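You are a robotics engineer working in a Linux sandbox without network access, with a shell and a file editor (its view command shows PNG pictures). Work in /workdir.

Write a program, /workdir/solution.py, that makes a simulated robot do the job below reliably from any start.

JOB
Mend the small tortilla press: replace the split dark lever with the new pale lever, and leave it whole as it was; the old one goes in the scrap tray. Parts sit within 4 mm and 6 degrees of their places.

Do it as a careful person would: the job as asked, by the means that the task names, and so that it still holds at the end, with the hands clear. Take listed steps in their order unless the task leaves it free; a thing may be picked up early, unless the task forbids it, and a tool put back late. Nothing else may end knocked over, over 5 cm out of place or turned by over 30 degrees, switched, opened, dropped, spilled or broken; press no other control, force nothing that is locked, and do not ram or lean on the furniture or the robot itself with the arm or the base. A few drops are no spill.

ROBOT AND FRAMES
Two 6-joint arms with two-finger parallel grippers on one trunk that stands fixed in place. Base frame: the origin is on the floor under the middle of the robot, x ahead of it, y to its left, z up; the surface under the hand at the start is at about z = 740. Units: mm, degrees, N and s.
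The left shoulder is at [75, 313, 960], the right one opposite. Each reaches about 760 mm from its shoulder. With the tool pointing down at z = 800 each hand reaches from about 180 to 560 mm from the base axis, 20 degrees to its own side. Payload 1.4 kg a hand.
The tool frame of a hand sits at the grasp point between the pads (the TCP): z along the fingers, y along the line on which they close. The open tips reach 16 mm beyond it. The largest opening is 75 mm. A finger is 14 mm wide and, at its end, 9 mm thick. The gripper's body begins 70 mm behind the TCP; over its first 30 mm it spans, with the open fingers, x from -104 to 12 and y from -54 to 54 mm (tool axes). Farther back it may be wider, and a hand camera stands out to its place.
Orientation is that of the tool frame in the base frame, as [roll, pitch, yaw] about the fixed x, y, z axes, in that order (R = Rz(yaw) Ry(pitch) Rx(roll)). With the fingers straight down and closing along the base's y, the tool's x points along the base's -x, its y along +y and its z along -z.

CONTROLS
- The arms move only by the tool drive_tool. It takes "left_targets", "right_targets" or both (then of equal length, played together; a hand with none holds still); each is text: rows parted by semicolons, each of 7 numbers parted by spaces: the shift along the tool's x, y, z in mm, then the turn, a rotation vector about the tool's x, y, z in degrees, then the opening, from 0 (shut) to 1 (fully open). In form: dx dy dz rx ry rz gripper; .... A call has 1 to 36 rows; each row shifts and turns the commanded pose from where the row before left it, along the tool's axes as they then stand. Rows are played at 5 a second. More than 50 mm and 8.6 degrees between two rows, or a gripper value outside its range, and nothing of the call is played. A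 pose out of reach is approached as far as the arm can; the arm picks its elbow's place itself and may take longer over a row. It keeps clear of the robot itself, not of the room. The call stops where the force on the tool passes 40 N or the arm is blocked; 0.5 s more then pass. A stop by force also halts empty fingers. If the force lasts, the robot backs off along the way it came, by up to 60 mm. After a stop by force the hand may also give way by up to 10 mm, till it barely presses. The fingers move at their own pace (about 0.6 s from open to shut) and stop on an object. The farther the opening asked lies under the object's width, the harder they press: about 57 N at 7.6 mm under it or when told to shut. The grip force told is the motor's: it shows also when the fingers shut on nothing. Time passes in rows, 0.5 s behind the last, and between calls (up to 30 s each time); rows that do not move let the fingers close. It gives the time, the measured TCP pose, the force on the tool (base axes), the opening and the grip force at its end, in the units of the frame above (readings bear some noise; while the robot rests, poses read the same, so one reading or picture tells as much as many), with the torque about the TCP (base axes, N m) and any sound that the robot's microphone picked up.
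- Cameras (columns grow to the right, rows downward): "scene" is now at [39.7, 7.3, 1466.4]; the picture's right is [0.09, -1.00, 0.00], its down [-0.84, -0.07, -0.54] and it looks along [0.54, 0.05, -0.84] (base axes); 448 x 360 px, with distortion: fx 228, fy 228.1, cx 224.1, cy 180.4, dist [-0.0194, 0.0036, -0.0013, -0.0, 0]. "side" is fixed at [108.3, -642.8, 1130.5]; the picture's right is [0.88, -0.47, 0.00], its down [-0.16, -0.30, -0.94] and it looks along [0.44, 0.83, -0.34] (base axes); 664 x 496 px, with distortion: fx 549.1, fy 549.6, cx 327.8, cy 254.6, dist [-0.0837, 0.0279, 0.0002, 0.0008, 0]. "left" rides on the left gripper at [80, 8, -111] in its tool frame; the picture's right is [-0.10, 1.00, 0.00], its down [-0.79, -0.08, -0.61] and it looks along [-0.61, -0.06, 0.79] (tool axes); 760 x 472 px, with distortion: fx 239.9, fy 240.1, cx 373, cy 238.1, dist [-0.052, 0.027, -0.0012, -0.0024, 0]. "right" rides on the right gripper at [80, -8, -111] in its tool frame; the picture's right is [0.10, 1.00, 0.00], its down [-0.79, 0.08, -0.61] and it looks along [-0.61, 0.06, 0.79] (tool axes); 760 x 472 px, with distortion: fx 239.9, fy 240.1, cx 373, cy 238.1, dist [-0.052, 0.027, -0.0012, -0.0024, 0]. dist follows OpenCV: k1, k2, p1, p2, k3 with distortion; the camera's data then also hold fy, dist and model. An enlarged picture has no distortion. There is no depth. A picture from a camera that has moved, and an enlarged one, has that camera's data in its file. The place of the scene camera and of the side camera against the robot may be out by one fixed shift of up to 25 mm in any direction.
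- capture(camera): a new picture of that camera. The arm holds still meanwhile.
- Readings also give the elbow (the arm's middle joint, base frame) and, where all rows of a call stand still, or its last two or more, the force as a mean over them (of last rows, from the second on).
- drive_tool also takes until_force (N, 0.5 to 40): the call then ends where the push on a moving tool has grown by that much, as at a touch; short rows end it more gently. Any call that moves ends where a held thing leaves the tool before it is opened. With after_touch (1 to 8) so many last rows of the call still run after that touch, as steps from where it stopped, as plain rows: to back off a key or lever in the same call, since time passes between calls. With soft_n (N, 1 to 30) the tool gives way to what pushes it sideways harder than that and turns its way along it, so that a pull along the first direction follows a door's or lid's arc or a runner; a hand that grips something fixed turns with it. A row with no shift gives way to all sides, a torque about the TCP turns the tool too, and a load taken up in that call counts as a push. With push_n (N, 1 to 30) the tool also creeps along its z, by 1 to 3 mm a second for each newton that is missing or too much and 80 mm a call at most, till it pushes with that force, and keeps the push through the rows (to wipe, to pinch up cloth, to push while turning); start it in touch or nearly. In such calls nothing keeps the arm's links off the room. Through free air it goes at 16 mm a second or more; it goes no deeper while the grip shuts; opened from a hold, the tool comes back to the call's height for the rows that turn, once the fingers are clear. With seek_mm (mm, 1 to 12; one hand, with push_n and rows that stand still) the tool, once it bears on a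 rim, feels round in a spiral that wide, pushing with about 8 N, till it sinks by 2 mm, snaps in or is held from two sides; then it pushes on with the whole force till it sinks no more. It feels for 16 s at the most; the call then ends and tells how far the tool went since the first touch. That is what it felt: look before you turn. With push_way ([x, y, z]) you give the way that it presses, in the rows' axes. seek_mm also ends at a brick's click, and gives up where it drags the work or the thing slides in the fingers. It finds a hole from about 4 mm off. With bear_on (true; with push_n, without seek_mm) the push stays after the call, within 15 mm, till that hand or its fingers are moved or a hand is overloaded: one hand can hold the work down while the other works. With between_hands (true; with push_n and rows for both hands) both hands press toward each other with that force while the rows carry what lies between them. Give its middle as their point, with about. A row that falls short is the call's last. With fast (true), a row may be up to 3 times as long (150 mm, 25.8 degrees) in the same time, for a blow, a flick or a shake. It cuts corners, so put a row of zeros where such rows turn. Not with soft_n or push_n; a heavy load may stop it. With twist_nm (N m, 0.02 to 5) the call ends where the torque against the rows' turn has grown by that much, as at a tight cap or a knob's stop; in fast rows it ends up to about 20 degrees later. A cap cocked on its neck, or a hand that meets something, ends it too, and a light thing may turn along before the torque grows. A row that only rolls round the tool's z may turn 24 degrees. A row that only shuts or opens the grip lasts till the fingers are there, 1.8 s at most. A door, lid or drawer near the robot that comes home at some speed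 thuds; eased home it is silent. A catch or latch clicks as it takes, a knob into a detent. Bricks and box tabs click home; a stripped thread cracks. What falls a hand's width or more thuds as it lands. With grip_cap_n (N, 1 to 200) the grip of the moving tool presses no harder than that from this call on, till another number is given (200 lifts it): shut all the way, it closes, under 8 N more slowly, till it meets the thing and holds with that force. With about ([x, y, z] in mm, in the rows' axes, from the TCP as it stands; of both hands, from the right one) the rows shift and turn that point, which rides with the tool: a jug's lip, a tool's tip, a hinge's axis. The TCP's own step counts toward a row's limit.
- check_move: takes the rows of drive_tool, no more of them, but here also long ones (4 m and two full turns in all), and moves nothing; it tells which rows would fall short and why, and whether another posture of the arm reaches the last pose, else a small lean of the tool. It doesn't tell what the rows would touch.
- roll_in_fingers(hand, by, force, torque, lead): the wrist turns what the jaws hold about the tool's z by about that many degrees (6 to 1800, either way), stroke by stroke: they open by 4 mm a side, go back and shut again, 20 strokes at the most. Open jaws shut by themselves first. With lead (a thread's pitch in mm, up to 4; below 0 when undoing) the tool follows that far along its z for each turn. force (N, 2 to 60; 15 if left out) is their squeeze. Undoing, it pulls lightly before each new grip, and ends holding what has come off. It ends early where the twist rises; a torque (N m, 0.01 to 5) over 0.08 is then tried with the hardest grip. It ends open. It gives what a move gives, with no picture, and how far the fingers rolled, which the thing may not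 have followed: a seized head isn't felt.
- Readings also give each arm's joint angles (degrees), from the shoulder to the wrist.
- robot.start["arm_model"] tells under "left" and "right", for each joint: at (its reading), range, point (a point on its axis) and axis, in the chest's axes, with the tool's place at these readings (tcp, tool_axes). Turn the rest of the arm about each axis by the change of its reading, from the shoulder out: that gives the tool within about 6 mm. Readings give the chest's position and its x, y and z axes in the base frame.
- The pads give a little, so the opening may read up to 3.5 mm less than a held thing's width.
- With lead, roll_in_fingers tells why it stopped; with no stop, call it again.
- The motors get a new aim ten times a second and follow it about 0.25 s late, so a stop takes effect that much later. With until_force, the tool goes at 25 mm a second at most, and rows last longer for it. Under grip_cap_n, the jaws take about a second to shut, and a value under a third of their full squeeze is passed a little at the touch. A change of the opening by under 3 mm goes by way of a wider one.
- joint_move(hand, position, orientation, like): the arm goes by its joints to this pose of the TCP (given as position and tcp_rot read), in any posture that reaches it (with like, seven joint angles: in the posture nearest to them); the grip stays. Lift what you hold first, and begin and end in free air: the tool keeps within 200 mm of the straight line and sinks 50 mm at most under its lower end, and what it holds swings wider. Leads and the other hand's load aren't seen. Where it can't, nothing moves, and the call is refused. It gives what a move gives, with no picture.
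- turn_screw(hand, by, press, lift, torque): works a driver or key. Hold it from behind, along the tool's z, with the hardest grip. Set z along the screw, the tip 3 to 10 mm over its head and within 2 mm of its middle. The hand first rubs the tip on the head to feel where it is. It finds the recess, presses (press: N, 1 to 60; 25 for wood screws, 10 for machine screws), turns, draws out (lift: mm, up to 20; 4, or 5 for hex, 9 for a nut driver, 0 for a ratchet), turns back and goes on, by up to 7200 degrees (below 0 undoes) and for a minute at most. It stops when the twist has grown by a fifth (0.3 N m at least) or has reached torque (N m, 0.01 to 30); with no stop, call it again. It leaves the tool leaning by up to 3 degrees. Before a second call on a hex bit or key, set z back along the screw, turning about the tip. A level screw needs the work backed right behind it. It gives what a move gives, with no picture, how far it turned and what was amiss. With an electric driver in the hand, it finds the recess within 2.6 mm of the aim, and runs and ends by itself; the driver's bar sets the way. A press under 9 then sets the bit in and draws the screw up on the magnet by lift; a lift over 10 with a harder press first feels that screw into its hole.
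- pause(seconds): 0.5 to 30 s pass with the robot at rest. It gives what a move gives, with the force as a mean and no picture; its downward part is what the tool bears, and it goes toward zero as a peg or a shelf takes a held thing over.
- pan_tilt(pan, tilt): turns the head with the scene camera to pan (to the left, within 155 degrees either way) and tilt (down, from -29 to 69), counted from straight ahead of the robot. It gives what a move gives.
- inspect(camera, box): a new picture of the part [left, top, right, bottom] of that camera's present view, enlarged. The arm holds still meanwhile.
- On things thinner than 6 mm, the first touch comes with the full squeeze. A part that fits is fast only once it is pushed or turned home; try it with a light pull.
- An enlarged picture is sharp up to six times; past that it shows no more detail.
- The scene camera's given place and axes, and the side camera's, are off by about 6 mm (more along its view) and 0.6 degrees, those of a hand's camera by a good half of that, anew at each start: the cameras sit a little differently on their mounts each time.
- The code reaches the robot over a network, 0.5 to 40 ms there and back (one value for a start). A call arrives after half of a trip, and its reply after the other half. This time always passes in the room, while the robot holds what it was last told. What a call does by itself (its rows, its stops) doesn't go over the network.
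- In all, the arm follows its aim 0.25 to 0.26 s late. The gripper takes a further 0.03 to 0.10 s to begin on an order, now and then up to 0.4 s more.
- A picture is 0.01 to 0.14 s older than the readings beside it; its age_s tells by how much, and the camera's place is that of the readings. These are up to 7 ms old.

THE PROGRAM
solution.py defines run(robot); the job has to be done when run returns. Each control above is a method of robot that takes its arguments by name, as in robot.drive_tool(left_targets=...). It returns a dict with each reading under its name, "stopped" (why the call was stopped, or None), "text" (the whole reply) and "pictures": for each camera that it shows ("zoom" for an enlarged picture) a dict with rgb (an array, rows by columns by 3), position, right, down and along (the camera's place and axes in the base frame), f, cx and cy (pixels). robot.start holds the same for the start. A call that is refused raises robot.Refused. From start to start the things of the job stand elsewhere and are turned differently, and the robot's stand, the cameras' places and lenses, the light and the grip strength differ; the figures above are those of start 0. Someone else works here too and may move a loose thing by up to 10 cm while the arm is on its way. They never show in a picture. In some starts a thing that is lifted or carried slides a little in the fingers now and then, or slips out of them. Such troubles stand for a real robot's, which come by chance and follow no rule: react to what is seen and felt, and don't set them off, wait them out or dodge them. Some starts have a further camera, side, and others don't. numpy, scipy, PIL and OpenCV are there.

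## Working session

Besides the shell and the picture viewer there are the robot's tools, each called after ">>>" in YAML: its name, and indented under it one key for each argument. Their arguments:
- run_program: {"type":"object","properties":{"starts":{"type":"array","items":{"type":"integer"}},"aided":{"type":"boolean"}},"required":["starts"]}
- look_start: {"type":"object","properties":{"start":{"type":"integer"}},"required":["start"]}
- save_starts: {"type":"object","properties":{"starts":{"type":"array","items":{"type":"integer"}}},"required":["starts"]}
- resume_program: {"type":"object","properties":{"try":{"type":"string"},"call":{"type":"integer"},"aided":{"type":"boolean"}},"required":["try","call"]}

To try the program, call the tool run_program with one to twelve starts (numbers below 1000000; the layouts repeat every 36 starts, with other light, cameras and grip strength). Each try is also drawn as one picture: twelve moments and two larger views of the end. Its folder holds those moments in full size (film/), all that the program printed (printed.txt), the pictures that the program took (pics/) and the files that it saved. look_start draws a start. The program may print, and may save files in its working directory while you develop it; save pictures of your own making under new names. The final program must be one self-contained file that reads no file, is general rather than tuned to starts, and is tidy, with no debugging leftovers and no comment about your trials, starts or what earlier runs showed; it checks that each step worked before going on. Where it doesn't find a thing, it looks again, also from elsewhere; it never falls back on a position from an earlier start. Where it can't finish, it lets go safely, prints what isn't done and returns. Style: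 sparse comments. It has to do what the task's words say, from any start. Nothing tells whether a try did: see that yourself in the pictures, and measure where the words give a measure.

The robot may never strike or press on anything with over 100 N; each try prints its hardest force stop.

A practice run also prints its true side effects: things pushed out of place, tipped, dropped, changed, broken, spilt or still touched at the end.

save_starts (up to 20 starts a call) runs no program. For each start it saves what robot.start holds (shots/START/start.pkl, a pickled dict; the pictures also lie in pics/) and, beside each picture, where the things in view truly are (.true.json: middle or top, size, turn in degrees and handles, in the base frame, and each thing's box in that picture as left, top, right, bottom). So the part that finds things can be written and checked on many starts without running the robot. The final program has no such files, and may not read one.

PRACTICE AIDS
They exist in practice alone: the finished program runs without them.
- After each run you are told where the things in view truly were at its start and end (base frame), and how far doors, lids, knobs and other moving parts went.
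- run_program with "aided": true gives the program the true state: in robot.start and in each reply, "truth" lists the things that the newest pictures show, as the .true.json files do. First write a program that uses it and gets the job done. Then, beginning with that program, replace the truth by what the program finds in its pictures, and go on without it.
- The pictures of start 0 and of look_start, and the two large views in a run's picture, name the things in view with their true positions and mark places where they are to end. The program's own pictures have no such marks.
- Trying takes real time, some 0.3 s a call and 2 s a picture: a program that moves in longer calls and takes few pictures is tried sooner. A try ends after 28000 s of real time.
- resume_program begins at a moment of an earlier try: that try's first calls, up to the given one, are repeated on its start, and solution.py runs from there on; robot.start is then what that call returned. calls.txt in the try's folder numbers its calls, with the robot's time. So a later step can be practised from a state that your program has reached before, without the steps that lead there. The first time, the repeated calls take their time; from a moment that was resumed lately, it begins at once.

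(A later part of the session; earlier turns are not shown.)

>>> run_program:
  starts: [336,337,338,339,340,341,342,343,344,345,346,347]
  aided: false

```text
start 336: the program ran to its end; ended at 537 s after 329 calls; force stops 0; side effects: none; picture: runs/064_start336/film.png
truly, at the start (base frame, mm): small tortilla press middle [369.0, 54.0, 798.0], turned -88.0 degrees; new pale lever middle [418.0, -159.0, 754.0], turned -171.0 degrees; red-knobbed pivot pin middle [358.0, 174.0, 838.0], turned -88.0 degrees; split dark lever middle [370.0, 39.0, 838.0], turned -88.0 degrees; mend tray top [412.0, -300.0, 744.0], turned -90.0 degrees; small tortilla press lid middle [367.0, 62.0, 797.0], turned to -0.0 degrees (shut 0.0, open 105.0); scrap tray middle [412.0, -300.0, 757.0], turned -90.0 degrees
truly, at the end (base frame, mm): small tortilla press middle [369.0, 54.0, 798.0], turned -88.0 degrees; new pale lever middle [370.0, 39.0, 838.0], turned -89.0 degrees; red-knobbed pivot pin middle [358.0, 174.0, 838.0], turned -88.0 degrees; split dark lever middle [413.0, -303.0, 758.0], turned -180.0 degrees; mend tray top [412.0, -300.0, 744.0], turned -90.0 degrees; scrap tray middle [412.0, -300.0, 757.0], turned -90.0 degrees
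truly, parts that move: small tortilla press lid turns from 0 (shut) to 105 (open) degrees: -0 at the start, -0 to -0 on the way, -0 at the end
Done: the pale lever is pinned in the press and the dark one lies in the scrap tray.

start 337: the program ran to its end; ended at 567 s after 311 calls; force stops 0; side effects: none; picture: runs/064_start337/film.png
truly, at the start (base frame, mm): small tortilla press middle [537.0, 56.0, 798.0], turned -72.0 degrees; new pale lever middle [511.0, -180.0, 754.0], turned 172.0 degrees; red-knobbed pivot pin middle [492.0, 168.0, 838.0], turned -72.0 degrees; split dark lever middle [542.0, 41.0, 838.0], turned -72.0 degrees; mend tray top [512.0, -300.0, 744.0], turned -90.0 degrees; small tortilla press lid middle [533.0, 63.0, 797.0], turned to -0.0 degrees (shut 0.0, open 105.0); scrap tray middle [512.0, -300.0, 757.0], turned -90.0 degrees
truly, at the end (base frame, mm): small tortilla press middle [537.0, 56.0, 798.0], turned -72.0 degrees; new pale lever middle [542.0, 42.0, 838.0], turned -73.0 degrees; red-knobbed pivot pin middle [493.0, 168.0, 838.0], turned -72.0 degrees; split dark lever middle [513.0, -300.0, 758.0], turned 180.0 degrees; mend tray top [512.0, -300.0, 744.0], turned -90.0 degrees; scrap tray middle [512.0, -300.0, 757.0], turned -90.0 degrees
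truly, parts that move: small tortilla press lid turns from 0 (shut) to 105 (open) degrees: -0 at the start, -0 to -0 on the way, -0 at the end
Setback: the left arm fell short: stopped in row 9 (left hand): the held thing left the tool; the commanded pose is now the measured one.
Setback: the left arm fell short: stopped in row 10 (left hand): the held thing left the tool; the commanded pose is now the measured one.
Done: the pale lever is pinned in the press and the dark one lies in the scrap tray.

start 338: the program ran to its end; ended at 333 s after 179 calls; force stops 0; side effects: none; picture: runs/064_start338/film.png
truly, at the start (base frame, mm): small tortilla press middle [434.0, 12.0, 798.0], turned -83.0 degrees; new pale lever middle [424.0, -182.0, 754.0], turned -3.0 degrees; red-knobbed pivot pin middle [410.0, 130.0, 838.0], turned -83.0 degrees; split dark lever middle [436.0, -3.0, 838.0], turned -83.0 degrees; mend tray top [412.0, -300.0, 744.0], turned -90.0 degrees; scrap tray middle [412.0, -300.0, 757.0], turned -90.0 degrees; small tortilla press lid middle [431.0, 20.0, 797.0], turned to -0.0 degrees (shut 0.0, open 105.0)
truly, at the end (base frame, mm): small tortilla press middle [434.0, 12.0, 798.0], turned -83.0 degrees; new pale lever middle [436.0, -3.0, 838.0], turned -83.0 degrees; red-knobbed pivot pin middle [411.0, 130.0, 838.0], turned -82.0 degrees; split dark lever middle [412.0, -300.0, 758.0], turned -179.0 degrees; mend tray top [412.0, -300.0, 744.0], turned -90.0 degrees; scrap tray middle [412.0, -300.0, 757.0], turned -90.0 degrees
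truly, parts that move: small tortilla press lid turns from 0 (shut) to 105 (open) degrees: -0 at the start, -0 to -0 on the way, -0 at the end
Done: the pale lever is pinned in the press and the dark one lies in the scrap tray.

start 339: the program ran to its end; ended at 406 s after 216 calls; force stops 0; side effects: none; picture: runs/064_start339/film.png
truly, at the start (base frame, mm): small tortilla press middle [509.0, 171.0, 798.0], turned -112.0 degrees; new pale lever middle [498.0, -50.0, 754.0], turned 5.0 degrees; red-knobbed pivot pin middle [546.0, 285.0, 838.0], turned -112.0 degrees; split dark lever middle [504.0, 156.0, 838.0], turned -112.0 degrees; mend tray top [512.0, -200.0, 744.0], turned -90.0 degrees; small tortilla press lid middle [510.0, 179.0, 797.0], turned to -0.0 degrees (shut 0.0, open 105.0); scrap tray middle [512.0, -200.0, 757.0], turned -90.0 degrees
truly, at the end (base frame, mm): small tortilla press middle [509.0, 171.0, 798.0], turned -112.0 degrees; new pale lever middle [503.0, 157.0, 838.0], turned -113.0 degrees; red-knobbed pivot pin middle [546.0, 285.0, 838.0], turned -112.0 degrees; split dark lever middle [515.0, -202.0, 758.0], turned 0.0 degrees; mend tray top [512.0, -200.0, 744.0], turned -90.0 degrees; small tortilla press lid middle [510.0, 179.0, 797.0], turned to -0.0 degrees (shut 0.0, open 105.0); scrap tray middle [512.0, -200.0, 757.0], turned -90.0 degrees
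truly, parts that move: small tortilla press lid turns from 0 (shut) to 105 (open) degrees: -0 at the start, -0 to -0 on the way, -0 at the end
Done: the pale lever is pinned in the press and the dark one lies in the scrap tray.

start 340: the program ran to its end; ended at 484 s after 281 calls; force stops 0; side effects: none; picture: runs/064_start340/film.png
truly, at the start (base frame, mm): small tortilla press middle [416.0, 170.0, 798.0], turned -93.0 degrees; new pale lever middle [521.0, -22.0, 754.0], turned -179.0 degrees; red-knobbed pivot pin middle [414.0, 290.0, 838.0], turned -93.0 degrees; split dark lever middle [415.0, 154.0, 838.0], turned -93.0 degrees; mend tray top [462.0, -150.0, 744.0], turned -90.0 degrees; small tortilla press lid middle [414.0, 178.0, 797.0], turned to -0.0 degrees (shut 0.0, open 105.0); scrap tray middle [462.0, -150.0, 757.0], turned -90.0 degrees
truly, at the end (base frame, mm): small tortilla press middle [416.0, 170.0, 798.0], turned -93.0 degrees; new pale lever middle [416.0, 154.0, 838.0], turned -93.0 degrees; red-knobbed pivot pin middle [414.0, 290.0, 838.0], turned -93.0 degrees; split dark lever middle [466.0, -151.0, 758.0], turned 0.0 degrees; mend tray top [462.0, -150.0, 744.0], turned -90.0 degrees; small tortilla press lid middle [414.0, 178.0, 797.0], turned to -0.0 degrees (shut 0.0, open 105.0)
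truly, parts that move: small tortilla press lid turns from 0 (shut) to 105 (open) degrees: -0 at the start, -0 to -0 on the way, -0 at the end
Setback: the pin sticks.
Done: the pale lever is pinned in the press and the dark one lies in the scrap tray.

start 341: the program ran to its end; ended at 461 s after 245 calls; force stops 0; side effects: none; picture: runs/064_start341/film.png
truly, at the start (base frame, mm): small tortilla press middle [472.0, 144.0, 798.0], turned -78.0 degrees; new pale lever middle [475.0, -75.0, 754.0], turned -8.0 degrees; red-knobbed pivot pin middle [439.0, 259.0, 838.0], turned -78.0 degrees; split dark lever middle [475.0, 129.0, 838.0], turned -78.0 degrees; mend tray top [512.0, -200.0, 744.0], turned -90.0 degrees; small tortilla press lid middle [468.0, 151.0, 797.0], turned to -0.0 degrees (shut 0.0, open 105.0); scrap tray middle [512.0, -200.0, 757.0], turned -90.0 degrees
truly, at the end (base frame, mm): small tortilla press middle [472.0, 144.0, 798.0], turned -78.0 degrees; new pale lever middle [476.0, 129.0, 838.0], turned -78.0 degrees; red-knobbed pivot pin middle [440.0, 260.0, 838.0], turned -78.0 degrees; split dark lever middle [518.0, -199.0, 758.0], turned 0.0 degrees; mend tray top [512.0, -200.0, 744.0], turned -90.0 degrees; small tortilla press lid middle [469.0, 151.0, 797.0], turned to -0.0 degrees (shut 0.0, open 105.0); scrap tray middle [512.0, -200.0, 757.0], turned -90.0 degrees
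truly, parts that move: small tortilla press lid turns from 0 (shut) to 105 (open) degrees: -0 at the start, -0 to -0 on the way, -0 at the end
Setback: the hand doesn't get to the dark lever.
Done: the pale lever is pinned in the press and the dark one lies in the scrap tray.

start 342: the program ran to its end; ended at 416 s after 222 calls; force stops 0; side effects: none; picture: runs/064_start342/film.png
truly, at the start (base frame, mm): small tortilla press middle [533.0, 69.0, 798.0], turned -50.0 degrees; new pale lever middle [547.0, -141.0, 754.0], turned 6.0 degrees; red-knobbed pivot pin middle [449.0, 155.0, 838.0], turned -50.0 degrees; split dark lever middle [543.0, 57.0, 838.0], turned -50.0 degrees; mend tray top [512.0, -250.0, 744.0], turned -90.0 degrees; scrap tray middle [512.0, -250.0, 757.0], turned -90.0 degrees; small tortilla press lid middle [526.0, 74.0, 797.0], turned to -0.0 degrees (shut 0.0, open 105.0)
truly, at the end (base frame, mm): small tortilla press middle [533.0, 69.0, 798.0], turned -50.0 degrees; new pale lever middle [543.0, 57.0, 838.0], turned -50.0 degrees; red-knobbed pivot pin middle [449.0, 155.0, 838.0], turned -50.0 degrees; split dark lever middle [513.0, -252.0, 758.0], turned 1.0 degrees; mend tray top [512.0, -250.0, 744.0], turned -90.0 degrees; scrap tray middle [512.0, -250.0, 757.0], turned -90.0 degrees
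truly, parts that move: small tortilla press lid turns from 0 (shut) to 105 (open) degrees: -0 at the start, -0 to -0 on the way, -0 at the end
Done: the pale lever is pinned in the press and the dark one lies in the scrap tray.

start 343: the program ran to its end; ended at 424 s after 238 calls; force stops 0; side effects: none; picture: runs/064_start343/film.png
truly, at the start (base frame, mm): small tortilla press middle [438.0, 68.0, 798.0], turned -84.0 degrees; new pale lever middle [252.0, -33.0, 754.0], turned -74.0 degrees; red-knobbed pivot pin middle [416.0, 187.0, 838.0], turned -84.0 degrees; split dark lever middle [439.0, 53.0, 838.0], turned -84.0 degrees; mend tray top [362.0, -300.0, 744.0], turned -90.0 degrees; scrap tray middle [362.0, -300.0, 757.0], turned -90.0 degrees; small tortilla press lid middle [435.0, 76.0, 797.0], turned to -0.0 degrees (shut 0.0, open 105.0); leaflet middle [672.0, 2.0, 873.0], turned -85.0 degrees
truly, at the end (base frame, mm): small tortilla press middle [438.0, 68.0, 798.0], turned -84.0 degrees; new pale lever middle [440.0, 53.0, 838.0], turned -84.0 degrees; red-knobbed pivot pin middle [416.0, 187.0, 838.0], turned -83.0 degrees; split dark lever middle [360.0, -298.0, 758.0], turned -180.0 degrees; mend tray top [362.0, -300.0, 744.0], turned -90.0 degrees; scrap tray middle [362.0, -300.0, 757.0], turned -90.0 degrees
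truly, parts that move: small tortilla press lid turns from 0 (shut) to 105 (open) degrees: -0 at the start, -0 to -0 on the way, -0 at the end
Done: the pale lever is pinned in the press and the dark one lies in the scrap tray.

start 344: the program ran to its end; ended at 619 s after 301 calls; force stops 0; side effects: none; picture: runs/064_start344/film.png
truly, at the start (base frame, mm): small tortilla press middle [371.0, 204.0, 798.0], turned -147.0 degrees; new pale lever middle [397.0, -59.0, 754.0], turned -9.0 degrees; red-knobbed pivot pin middle [467.0, 276.0, 838.0], turned -147.0 degrees; split dark lever middle [358.0, 195.0, 838.0], turned -147.0 degrees; mend tray top [362.0, -200.0, 744.0], turned -90.0 degrees; small tortilla press lid middle [376.0, 210.0, 797.0], turned to -0.0 degrees (shut 0.0, open 105.0); scrap tray middle [362.0, -200.0, 757.0], turned -90.0 degrees
truly, at the end (base frame, mm): small tortilla press middle [371.0, 204.0, 798.0], turned -147.0 degrees; new pale lever middle [357.0, 196.0, 838.0], turned -148.0 degrees; red-knobbed pivot pin middle [467.0, 276.0, 838.0], turned -147.0 degrees; split dark lever middle [359.0, -198.0, 758.0], turned -180.0 degrees; mend tray top [362.0, -200.0, 744.0], turned -90.0 degrees; small tortilla press lid middle [376.0, 210.0, 797.0], turned to -0.0 degrees (shut 0.0, open 105.0); scrap tray middle [362.0, -200.0, 757.0], turned -90.0 degrees
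truly, parts that move: small tortilla press lid turns from 0 (shut) to 105 (open) degrees: -0 at the start, -0 to -0 on the way, -0 at the end
Setback: the left arm fell short: stopped in row 10 (left hand): the held thing left the tool; the commanded pose is now the measured one.
Setback: the left arm fell short: stopped in row 8 (left hand): the held thing left the tool; the commanded pose is now the measured one.
Done: the pale lever is pinned in the press and the dark one lies in the scrap tray.

start 345: the program ran to its end; ended at 561 s after 278 calls; force stops 0; side effects: none; picture: runs/064_start345/film.png
truly, at the start (base frame, mm): small tortilla press middle [500.0, 98.0, 798.0], turned -42.0 degrees; new pale lever middle [513.0, -102.0, 754.0], turned 0.0 degrees; red-knobbed pivot pin middle [406.0, 173.0, 838.0], turned -42.0 degrees; split dark lever middle [512.0, 88.0, 838.0], turned -42.0 degrees; mend tray top [462.0, -250.0, 744.0], turned -90.0 degrees; small tortilla press lid middle [493.0, 102.0, 797.0], turned to -0.0 degrees (shut 0.0, open 105.0); scrap tray middle [462.0, -250.0, 757.0], turned -90.0 degrees
truly, at the end (base frame, mm): small tortilla press middle [500.0, 98.0, 798.0], turned -42.0 degrees; new pale lever middle [512.0, 88.0, 838.0], turned -43.0 degrees; red-knobbed pivot pin middle [407.0, 173.0, 838.0], turned -43.0 degrees; split dark lever middle [465.0, -255.0, 758.0], turned 0.0 degrees; mend tray top [462.0, -250.0, 744.0], turned -90.0 degrees; scrap tray middle [462.0, -250.0, 757.0], turned -90.0 degrees
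truly, parts that move: small tortilla press lid turns from 0 (shut) to 105 (open) degrees: -0 at the start, -0 to -0 on the way, -0 at the end
Setback: the pale lever isn't where it was.
Done: the pale lever is pinned in the press and the dark one lies in the scrap tray.

start 346: the program ran to its end; ended at 516 s after 274 calls; force stops 0; side effects: none; picture: runs/064_start346/film.png
truly, at the start (base frame, mm): small tortilla press middle [519.0, 76.0, 798.0], turned -124.0 degrees; new pale lever middle [540.0, -161.0, 754.0], turned 2.0 degrees; red-knobbed pivot pin middle [579.0, 180.0, 838.0], turned -124.0 degrees; split dark lever middle [510.0, 63.0, 838.0], turned -124.0 degrees; mend tray top [512.0, -250.0, 744.0], turned -90.0 degrees; scrap tray middle [512.0, -250.0, 757.0], turned -90.0 degrees; small tortilla press lid middle [522.0, 83.0, 797.0], turned to -0.0 degrees (shut 0.0, open 105.0)
truly, at the end (base frame, mm): small tortilla press middle [497.0, 89.0, 798.0], turned -125.0 degrees; new pale lever middle [487.0, 77.0, 838.0], turned -126.0 degrees; red-knobbed pivot pin middle [559.0, 192.0, 838.0], turned -125.0 degrees; split dark lever middle [516.0, -247.0, 758.0], turned -179.0 degrees; mend tray top [513.0, -248.0, 744.0], turned -89.0 degrees; scrap tray middle [513.0, -248.0, 757.0], turned -89.0 degrees
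truly, parts that move: small tortilla press lid turns from 0 (shut) to 105 (open) degrees: -0 at the start, -0 to 1.2 on the way, -0 at the end
Setback: the pale lever had to be shoved free.
Done: the pale lever is pinned in the press and the dark one lies in the scrap tray.

start 347: the program ran to its end; ended at 452 s after 239 calls; force stops 0; side effects: none; picture: runs/064_start347/film.png
truly, at the start (base frame, mm): small tortilla press middle [525.0, 213.0, 798.0], turned -84.0 degrees; new pale lever middle [434.0, -43.0, 754.0], turned 0.0 degrees; red-knobbed pivot pin middle [504.0, 331.0, 838.0], turned -84.0 degrees; split dark lever middle [526.0, 197.0, 838.0], turned -84.0 degrees; mend tray top [462.0, -150.0, 744.0], turned -90.0 degrees; scrap tray middle [462.0, -150.0, 757.0], turned -90.0 degrees; small tortilla press lid middle [522.0, 220.0, 797.0], turned to -0.0 degrees (shut 0.0, open 105.0)
truly, at the end (base frame, mm): small tortilla press middle [525.0, 213.0, 798.0], turned -84.0 degrees; new pale lever middle [527.0, 197.0, 838.0], turned -84.0 degrees; red-knobbed pivot pin middle [504.0, 331.0, 838.0], turned -84.0 degrees; split dark lever middle [465.0, -148.0, 758.0], turned 0.0 degrees; mend tray top [462.0, -150.0, 744.0], turned -90.0 degrees; small tortilla press lid middle [522.0, 220.0, 797.0], turned to -0.0 degrees (shut 0.0, open 105.0); scrap tray middle [462.0, -150.0, 757.0], turned -90.0 degrees
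truly, parts that move: small tortilla press lid turns from 0 (shut) to 105 (open) degrees: -0 at the start, -0 to -0 on the way, -0 at the end
Setback: the pale lever has left the fingers.
Setback: the pale lever isn't where it was.
Done: the pale lever is pinned in the press and the dark one lies in the scrap tray.
```

View /workdir/runs/064_start344/film.png

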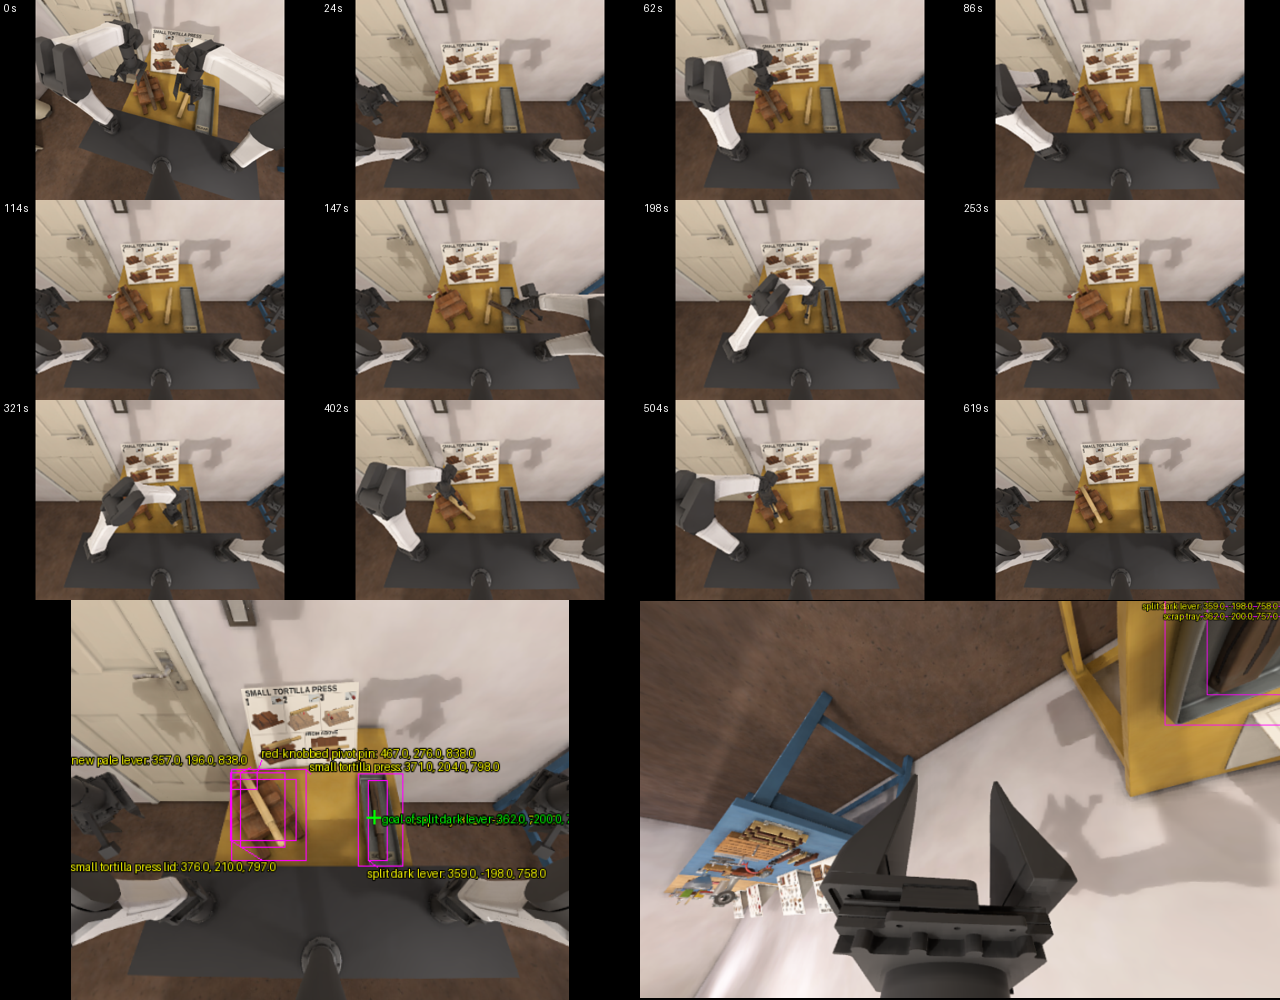

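View /workdir/runs/064_start347/film.png

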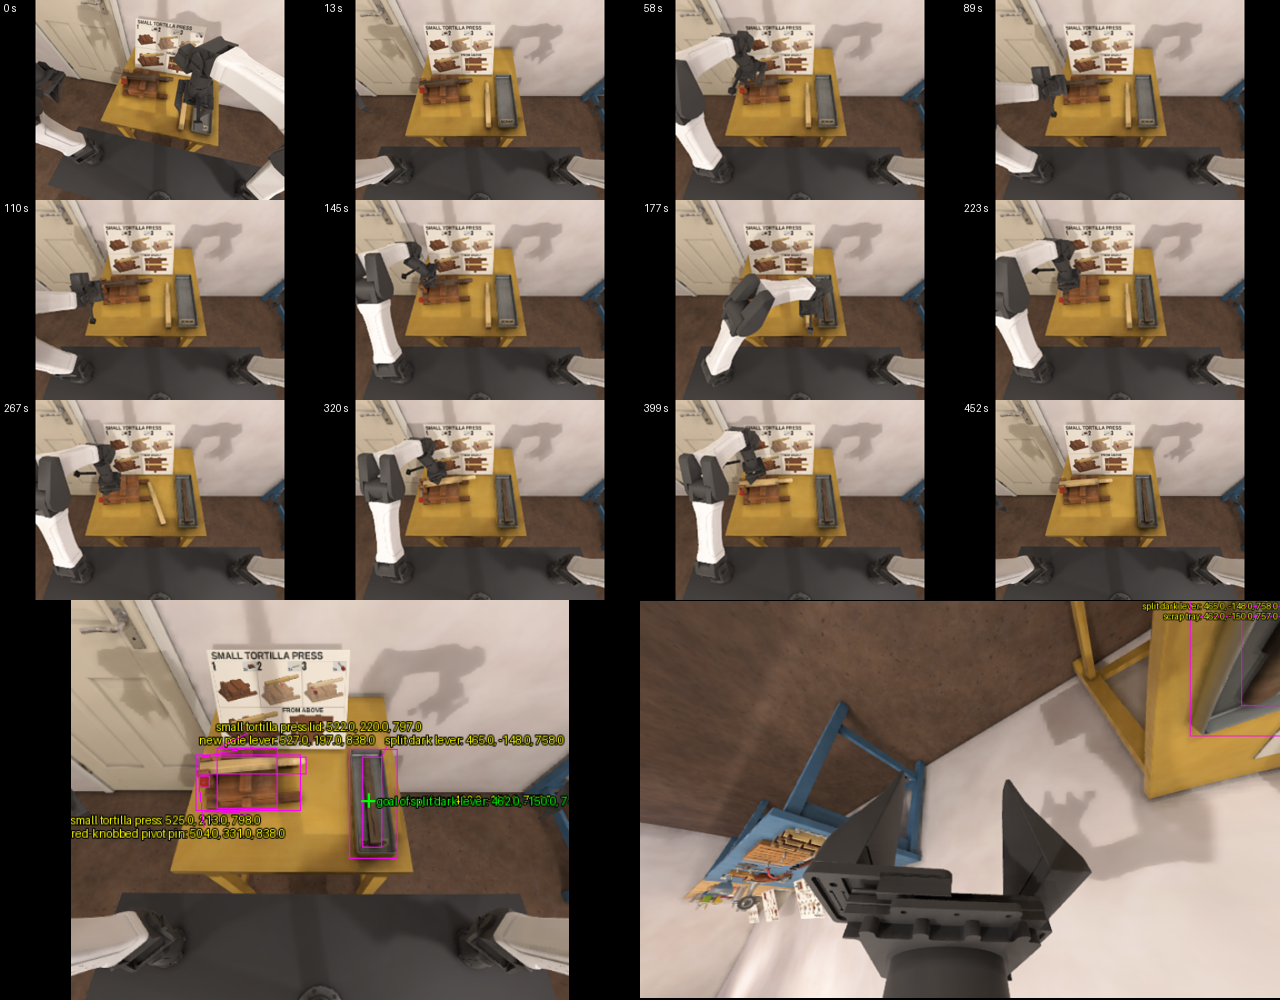

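```bash
cd /workdir/dev; cat arm.py; cat room.py
```

```text
from kin import *
from vision import *


# ---------------------------------------------------------------- arms

OPEN, AJAR, SNUG = 75.0, 54.0, 38.0
JOINT_LEVER = np.array([7.0, 7.5, 5.0, 4.2, 3.0, 1.2])  # mm at the fingers for one degree
JOINT_PACE = np.array([1.3, 1.3, 1.0, 1.0, 1.0, 0.7])
JOINT_PLAY = np.array([0.18, 0.06, 0.06, 0.03, 0.11, 0.07])
JOINT_SETS = np.unpackbits(np.arange(1, 64, dtype=np.uint8)[:, None], axis=1)[:, 2:]


class Trouble(Exception):
    pass


def gripper_balls(width):
    """Balls (x, y, z, radius) that fill the gripper."""
    finger = np.array([[0, 4, 11, 6], [0, 4, -2, 6], [-19, 4, -6, 6], [0, 5, -17, 8], [-39, 7, -27, 11],
                       [-6, 9, -44, 14], [-61, 9, -51, 18]]) + [0, width / 2, 0, 0]
    half = np.vstack([finger, [[x, 36, -88, 23] for x in (-86, -46, -6)]])
    both = np.stack([half, half * [1, -1, 1, 1]], 1).reshape(-1, 4)
    return np.vstack([both, [[45, 0, -108, 16], [84, 0, -117, 24], [-44, 0, -145, 42]]])


class Arm:
    """Poses are true ones, in the room. The wrist's bias and a shift carry the readings over to them."""

    def __init__(self, robot, hand):
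        self.robot, self.hand, self.q = robot, hand, np.zeros(6)
        self.note(robot.start)
        self.aim, self.opening = self.read, OPEN
        self.bias, self.shift, self.origin = np.zeros(6), np.zeros(3), np.zeros(3)
        self.lens = robot.start["pictures"][hand]
        self.mount = inv(self.read) @ camera_pose(self.lens)
        self.drag = np.ones((2, 6))
        self.other = self.table_colour = self.load = self.hold = None

    def note(self, reply):
        self.read = frame(reply[self.hand + "_position"],
                          Rotation.from_euler("xyz", reply[self.hand + "_tcp_rot"], degrees=True).as_matrix())
        motors = joints(self.hand, self.read)
        self.q = np.clip(self.q, motors - JOINT_PLAY, motors + JOINT_PLAY)
        self.width = reply[self.hand + "_gripper_width"]

    def pose_at(self, q):
        return frame(self.shift) @ tool_at(self.hand, q + self.bias)

    @property
    def pose(self):
        return self.pose_at(self.q)

    def learn_pose(self, T):
        dip, yaw, roll = np.degrees(wrist_angles(np.radians(self.q[0]), T))
        self.bias[3:] = wrap([dip + 90 - self.q[1] - self.q[2], yaw, roll] - self.q[3:])
        self.shift = self.shift + T[:3, 3] - self.pose[:3, 3]

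    def joints_for(self, T):
        return joints(self.hand, frame(-self.shift) @ T) - self.bias

    def leeway(self, T):
        """Degrees left to the nearest joint limit, or to an elbow too straight to steer; negative out of reach."""
        q = self.joints_for(T)
        return np.nan_to_num(np.minimum(q - LOW - [0, 0, 14, 0, 0, 0], HIGH - q).min(-1), nan=-99.0)

    def trunk_gap(self, T):
        """How far the hand is from where the robot holds it back to protect itself."""
        return BODIES["robot"].gap(tool_at(self.hand, np.nan_to_num(self.joints_for(T))), gripper_balls(AJAR)) - 5

    def friction(self, q, way):
        """How far each joint's aim must lead for it to move that way."""
        reach = norm(apply(tool_at(self.hand, q), WRIST)[:2] - BASE[self.hand][:2])
        usual = np.array([[0.55, 0.0035 * reach, 0.95, 1.15, 1.05, 0.8],
                          [0.55, max(0.8, 0.0072 * reach - 0.7), 1.3, 1.35, 1.05, 0.8]]) * self.drag
        return way * np.where(way > 0, usual[0], usual[1])

    def send(self, aims, hold=0, **options):
        rows = []
        for q in aims:
            T = tool_at(self.hand, np.clip(q, LOW, HIGH))
            whole = inv(self.aim) @ T
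            for left in range(int(max(norm(whole[:3, 3]) / 45, norm(turn_of(whole)) / 8)) + 1, 0, -1):
                step = inv(self.aim) @ T
                rows.append(np.round(np.r_[step[:3, 3], turn_of(step)] / left, 3))
                self.aim = self.aim @ frame(rows[-1][:3], turn(rows[-1][3:]))
        rows += [np.zeros(6)] * hold
        for i in range(0, len(rows), 36):
            text = ";".join(" ".join(f"{v:.3f}" for v in (*row, self.opening / OPEN)) for row in rows[i:i + 36])
            reply = self.robot.drive_tool(**{self.hand + "_targets": text}, **options)
            self.note(reply)
            if reply["stopped"] or any("out of reach" in key for key in reply):
                self.anchor(reply)
                self.other.anchor(reply)
                raise Trouble(f"the {self.hand} arm fell short: {reply['stopped'] or 'out of reach'}")

    def anchor(self, reply):
        """Commands the pose that was read, as a stop leaves both arms' rows counting from an unknown one."""
        self.note(reply)
        self.aim = self.read
        position, orientation, like = (reply[f"{self.hand}_{key}"] for key in ("position", "tcp_rot", "joint angles"))
        self.note(self.robot.joint_move(hand=self.hand, position=position, orientation=orientation, like=like))

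    def lead(self, aims, way, turned, hold=1):
        """Plays joint aims, and learns the friction of the joints that moved on from where they last turned."""
        self.q = turned
        self.send(aims, hold)
        lag, usual = aims[-1] - self.q, self.friction(self.q, way)
        for j in np.flatnonzero(way * (self.q - turned) > 0.12):
            gain, side = np.clip(lag[j] / usual[j], 0.55, 1.45) ** 0.4, int(way[j] < 0)
            self.drag[side, j] = np.clip(self.drag[side, j] * gain, 0.4, 1.9)

    def follow(self, path, hold=1):
        """Runs through joint positions with each aim leading by its joint's friction."""
        if np.isnan(path).any():
            raise Trouble(f"a move is out of the {self.hand} hand's reach")
        anchor, turned, way, aims = self.q, self.q, np.zeros(6), []
        for i, q in enumerate(path):
            ahead = path[min(i + 2, len(path) - 1)] - anchor
            moving = np.abs(ahead) * JOINT_LEVER > 0.35
            turned = np.where(moving & (ahead * way < 0), anchor, turned)
            way = np.where(moving, np.sign(ahead), way)
            anchor = np.where(moving, q, anchor)
            aims.append(q + self.friction(q, way))
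        self.lead(aims, way, turned, hold)

    def glide(self, *poses, step=12.0):
        """Straight lines from pose to pose."""
        path = []
        for a, b in zip((self.pose,) + poses, poses):
            shift, spin = b[:3, 3] - a[:3, 3], turn_of(inv(a) @ b)
            n = int(max(norm(shift), 4 * norm(spin)) / step) + 1
            s = np.arange(1, n + 1)[:, None] / n
            path.extend(self.joints_for(frame(a[:3, 3] + shift * s, a[:3, :3] @ turn(spin * s))))
        self.follow(np.array(path))

    def swing(self, corners, step=4.0):
        """Straight lines in the joints from corner to corner, through free air."""
        path = []
        for a, b in zip([self.q, *corners], corners):
            n = int(np.ceil(np.abs((b - a) * JOINT_PACE).max() / step))
            path.extend(np.linspace(a, b, n + 1)[1:])
        self.follow(np.array(path + [corners[-1]]), hold=2)

    def offset(self, T, q):
        D = inv(T) @ self.pose_at(q)
        return np.r_[D[:3, 3], 1.2 * turn_of(D)]

    def miss(self, T):
        return norm(self.offset(T, self.q))

    def correction(self, T):
        """The joint steps that best make up the way to T, sparing joints whose jerk would outweigh their help."""
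        off = self.offset(T, self.q)
        J = np.column_stack([self.offset(T, q) - off for q in self.q + 0.1 * np.eye(6)]) / 0.1 * JOINT_SETS[:, None]
        steps = -np.linalg.solve(J.swapaxes(1, 2) @ J + 0.4 * np.eye(6), (off @ J)[..., None])
        left = ((J @ steps)[..., 0] + off) ** 2 + 0.12 ** 2 * (J ** 2).sum(2)
        return steps[left.sum(1).argmin(), :, 0]

    def settle(self, T, within=0.8, tries=12):
        """Creeps up on a pose close by: a joint that sticks is led a little farther each time."""
        for attempt in range(tries):
            if self.miss(T) < within * 1.12 ** attempt:
                break
            step, last = self.correction(T), joints(self.hand, self.aim)
            way = np.sign(step)
            usual = np.abs(self.friction(self.q, way))
            aim = self.q + step + way * np.clip(way * (last - self.q) + 0.05, 0.85 * usual, usual + 0.9)
            aim = np.where(way, aim, joints(self.hand, self.read))
            self.lead([(last + aim) / 2, aim], way, self.q)
        self.relax()

    def relax(self):
        self.send([joints(self.hand, self.read)])

    def fingers(self, opening, **options):
        self.opening = opening
        self.send([], hold=3, **options)

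    def balls(self):
        balls = gripper_balls(self.opening if self.load is None else self.width)
        if self.load is None:
            return balls
        return np.vstack([balls, np.c_[apply(self.hold, LEVER_SPINE), LEVER_BALLS[:, 3] + 1]])

    def look(self, points=None, margin=12.0):
        """A picture from the hand, enlarged onto the points if some are given."""
        camera = self.pose @ self.mount
        if points is None:
            picture = self.robot.capture(camera=self.hand)["pictures"][self.hand]
        else:
            box = Lens(self.lens, camera).box(points, margin)
            picture = self.robot.inspect(camera=self.hand, box=box)["pictures"]["zoom"]
        if self.table_colour is None:
            self.table_colour = table_colour(picture)
        view = View(picture, camera, self.table_colour)
        view.hide_gripper(self.pose, self.width)
        view.hide_behind(ROBOT_EDGE + self.origin)
        return view

    def learn_mount(self):
        box = Lens(self.lens, self.mount).box(np.vstack([FINGER_OUTLINE + Y * s * self.width / 2 for s in (-1, 1)]), 18)
        picture = self.robot.inspect(camera=self.hand, box=box)["pictures"]["zoom"]
        error, share = mount_error(View(picture, self.mount, ORIGIN), self.width)
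        if share < 0.5:
            raise Trouble(f"the {self.hand} camera doesn't show its fingers")
        self.mount = frame(error) @ self.mount
from arm import *


# ---------------------------------------------------------------- the room

WORDS = {"press": "press", "tray": "scrap tray", "old": "dark lever", "new": "pale lever", "pin": "pin"}
HEIGHT = {"press": TABLE + PIVOT_HEIGHT, "tray": TABLE, "old": TABLE + 14, "new": TABLE + 14}
REGION = np.stack(np.meshgrid(np.arange(150.0, 800, 5), np.arange(-460.0, 440, 5), [TABLE], indexing="ij"), -1)[:, :, 0]
PIN_BERTH = 8.0
UNDERSIDE = np.array([[[x, y, 0] for y in (-7, 7)] for x in np.arange(-9.0, 282, 5)])


def levelled(name, T, height, eye):
    """The pose laid level with its middle at that height on the same line of sight."""
    middle = BODIES[name].middle
    ray = apply(T, middle) - eye
    return about(Z, heading(T[:, 0]), eye + ray * (height - eye[2]) / ray[2]) @ frame(-middle)


class Room:
    """Where things are, as last seen."""

    def __init__(self, robot):
        self.robot = robot
        self.at = {"robot": frame(), "table": frame()}
        robot.pan_tilt(pan=0, tilt=60)
        self.lens = self.table_colour = self.top = None
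        self.setbacks, self.refuted, self.balked = 0, [], []
        self.on_side = self.fallen = self.lost = False

    def varied(self, cost, by):
        """Stirs up costs after setbacks, so that the next try goes another way."""
        return cost + by * min(self.setbacks, 4) * np.random.default_rng(self.setbacks).random(cost.shape)

    def things(self):
        return {name: T for name, T in self.at.items() if name in WORDS}

    def clearance(self, poses, balls, without=()):
        return np.min([BODIES[name].gap(inv(T) @ poses, balls) - PIN_BERTH * (name == "pin")
                       for name, T in self.at.items() if name not in without], 0)

    def inside_table(self, points):
        """How far each point is within the table's edge."""
        inward = unit(np.roll(self.top, -1, 0) - self.top)[:, ::-1] * [-1, 1]
        return ((points[..., None, :2] - self.top) * inward).sum(-1).min(-1)

    def on_press(self, name):
        return inv(self.at["press"]) @ self.at[name]

    def in_slot(self, name):
        return name in self.at and bool((np.abs(self.on_press(name)[:3, 3]) < [25, 8, 12]).all())

    def in_tray(self, name):
        if not {name, "tray"} <= self.at.keys():
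            return False
        ends = apply(inv(self.at["tray"]) @ self.at[name], LEVER_SPINE[[0, -1]])
        return bool((np.abs(ends) < [178, 50, 32]).all())

    def move(self, name, T):
        if name == "press" and name in self.at:
            for rider in ["pin"] + [lever for lever in ("old", "new") if self.in_slot(lever)]:
                self.at[rider] = T @ self.on_press(rider)
        self.at[name] = T

    def look(self, points, margin):
        if self.lens is None:
            self.lens = self.robot.capture(camera="scene")["pictures"]["scene"]
        box = Lens(self.lens, camera_pose(self.lens)).box(points, margin)
        picture = self.robot.inspect(camera="scene", box=box)["pictures"]["zoom"]
        if self.table_colour is None:
            self.table_colour = table_colour(picture)
        view = View(picture, camera_pose(picture), self.table_colour)
        if self.top is None:
            self.find_table(view)
        view.hide([[x, y, TABLE] for x in (0, self.top[:, 0].min()) for y in (-700, 700)])
        view.confine("old", np.insert(self.top, 2, TABLE, 1))  # the floor is as dark as that lever
        return view

    def find_table(self, view):
        bare = cv2.morphologyEx(np.uint8(view.odds_at("table", REGION) > 0.6), cv2.MORPH_OPEN, np.ones((3, 3))) > 0
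        wide = bare.sum(1) > 44
        if not wide.any():
            raise Trouble("the table isn't to be seen")
        bare[:wide.argmax()] = False
        self.top = cv2.convexHull(REGION[bare][:, :2].astype(np.float32))[:, 0].astype(float)
        white = (view.odds_at("leaflet", REGION) > 0.7) & (self.inside_table(REGION) > 15)
        white = cv2.morphologyEx(np.uint8(white), cv2.MORPH_OPEN, np.ones((1, 25))) > 0
        foot = REGION[white.argmax(0), np.arange(white.shape[1]), :2][white.any(0)]
        if len(foot) > 30:
            dx, dy, x, y = cv2.fitLine(foot.astype(np.float32), cv2.DIST_L1, 0, 0.01, 0.01)[:, 0]
            middle = (foot[0, 1] + foot[-1, 1]) / 2
            self.at["leaflet"] = (about(Z, -np.degrees(np.arctan(dx / dy)), (x + (middle - y) * dx / dy, middle, TABLE))
                                  @ about(Y, 25))

    def rest(self, name, poses):
        """Lets a lever down from level poses till it bears on the table or on what stands there."""
        if BODIES[name] is not LEVER:
            return poses
        points = spread(poses, UNDERSIDE.reshape(-1, 3))
        floor = np.full(points.shape[:2], TABLE)
        on_pale = name == "old" and self.at["new"][2, 3] < HEIGHT["new"] + 5
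        for support in ["press", "tray"] + ["new"] * int(on_pale):
            x, y, _ = apply(inv(self.at[support]), points).transpose(2, 0, 1)
            for box in (box for box in BODIES[support].shapes if box is not LID_HANDLE):
                over = (x > box.lo[0] - 1) & (x < box.hi[0] + 1) & (y > box.lo[1] - 1) & (y < box.hi[1] + 1)
                floor = np.maximum(floor, over * (box.hi[2] + self.at[support][2, 3]))
        floor, dips = floor.reshape(len(poses), -1, 2).max(2), np.arange(-30, 31, 1.5)
        heights = np.array([(floor + slope * (UNDERSIDE[:, 0, 0] - BALANCE)).max(1) for slope in np.tan(np.radians(dips))])
        lift = heights.min(0) + 14 - poses[:, 2, 3]
        return poses @ about(Y, dips[heights.argmin(0)], X * BALANCE + np.outer(lift, Z)) @ frame(-X * BALANCE)

    def fit(self, view, name, guess):
        """A thing's pose near a guess, and the shares of its contour and its colour that agree with the picture."""
        middle = BODIES[name].middle
        others = {"old": guess, "pin": guess} if name == "press" else {"press": self.at["press"]}
        T, share = locate(view, name, guess, grid((24, 3), (9, 3), 0, 0, 0, (4, 2)), [15, 15, 10, 0.5, 0.5, 4], others, 1)
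        height = apply(guess, middle)[2] if BODIES[name] is LEVER else HEIGHT[name] + middle[2]
        rested = self.rest(name, levelled(name, T, height, view.pose[:3, 3])[None])[0]
        afloat = max(abs(apply(rested, middle)[2] - height) - 6, 0)
        return rested, share - afloat / 100, colour_match(view, name, T[None], 0.7)[0]

    def ends_agree(self, view, name, T):
        """Whether a lever's colour stops where its ends should be, as far as the picture tells."""
        for end in (-16, 287) if BODIES[name] is LEVER else ():
            strip = grid((34, 1), (5, 5), 0, 0, 0, 0)[:, :3] + [end, 0, -14]
            covered, points = LEVER.hides(apply(inv(T), view.pose[:3, 3]), strip), apply(T, strip)
            seen = view.shows(view.project(points)) & (self.inside_table(points) > 10)
            on, off = (view.odds_at(name, points)[seen & part] for part in (covered, ~covered))
            if min(len(on), len(off)) > 30 and view.scale(points.mean(0)) > 0.9 and on.mean() - off.mean() < 0.15:
                return False
        return True

    def hunt(self, view, name, guesses=()):
        """Looks for a thing anywhere on the table. A lever may also lie on things."""
        middle = BODIES[name].middle
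        spots = REGION[::2, ::2].reshape(-1, 3) + Z * (HEIGHT[name] + middle[2] - TABLE)
        spots = spots[self.inside_table(spots) > 0]
        lever = BODIES[name] is LEVER
        guesses, fits = [*guesses, *(self.at[known] for known in [name] + ["press"] * lever if known in self.at)], []
        for up in (0, 40, 78) if lever else (0,):
            guesses += list(search(view, name, spots + Z * up, self.rest, 6))
            fits += [self.fit(view, name, guess) for guess in guesses[len(fits):]]
            T, share, match = max(fits, key=lambda fit: fit[1] + fit[2] - 0.1 * lever * self.times_refuted(name, fit[0]))
            if share + match > 1.2 and T[2, 3] < HEIGHT[name] + 10:
                break
        if share < 0.4 or match < 0.35:
            raise Trouble(f"the {WORDS[name]} isn't to be seen")
        return T

    def times_refuted(self, name, T):
        return sum(norm(apply(T, LEVER_ENDS) - apply(wrong, LEVER_ENDS)) < 25 for thing, wrong in self.refuted if thing == name)

    def find(self, view, name, glance):
        """Hunts in the head's view, and for a lever once more close up. Failing that, in a glance from elsewhere."""
        try:
            T = self.hunt(view, name)
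            if BODIES[name] is LEVER:
                T = self.hunt(self.look(apply(T, LEVER_ENDS), 70), name, nudge(T, LEVER.middle, grid(0, 0, 0, 0, 0, (180, 180))[1:]))
            return T
        except Trouble:
            return self.hunt(glance(), name)

    def survey(self, glance):
        view = self.look(REGION[[0, 0, -1, -1], [0, -1, 0, -1]] + X * 10, 0)
        self.move("press", self.find(view, "press", glance))
        if "pin" not in self.at:
            self.at["pin"] = self.at["old"] = self.at["press"]
        for name in ("tray", "new") if self.lost else ("tray", "new", "old"):
            if not self.in_slot(name):
                self.at[name] = self.find(view, name, glance)
        if not self.in_slot("new"):
            self.on_side = hole_on_top(self.look(apply(self.at["new"], [ORIGIN]), 60), self.at["new"])
```

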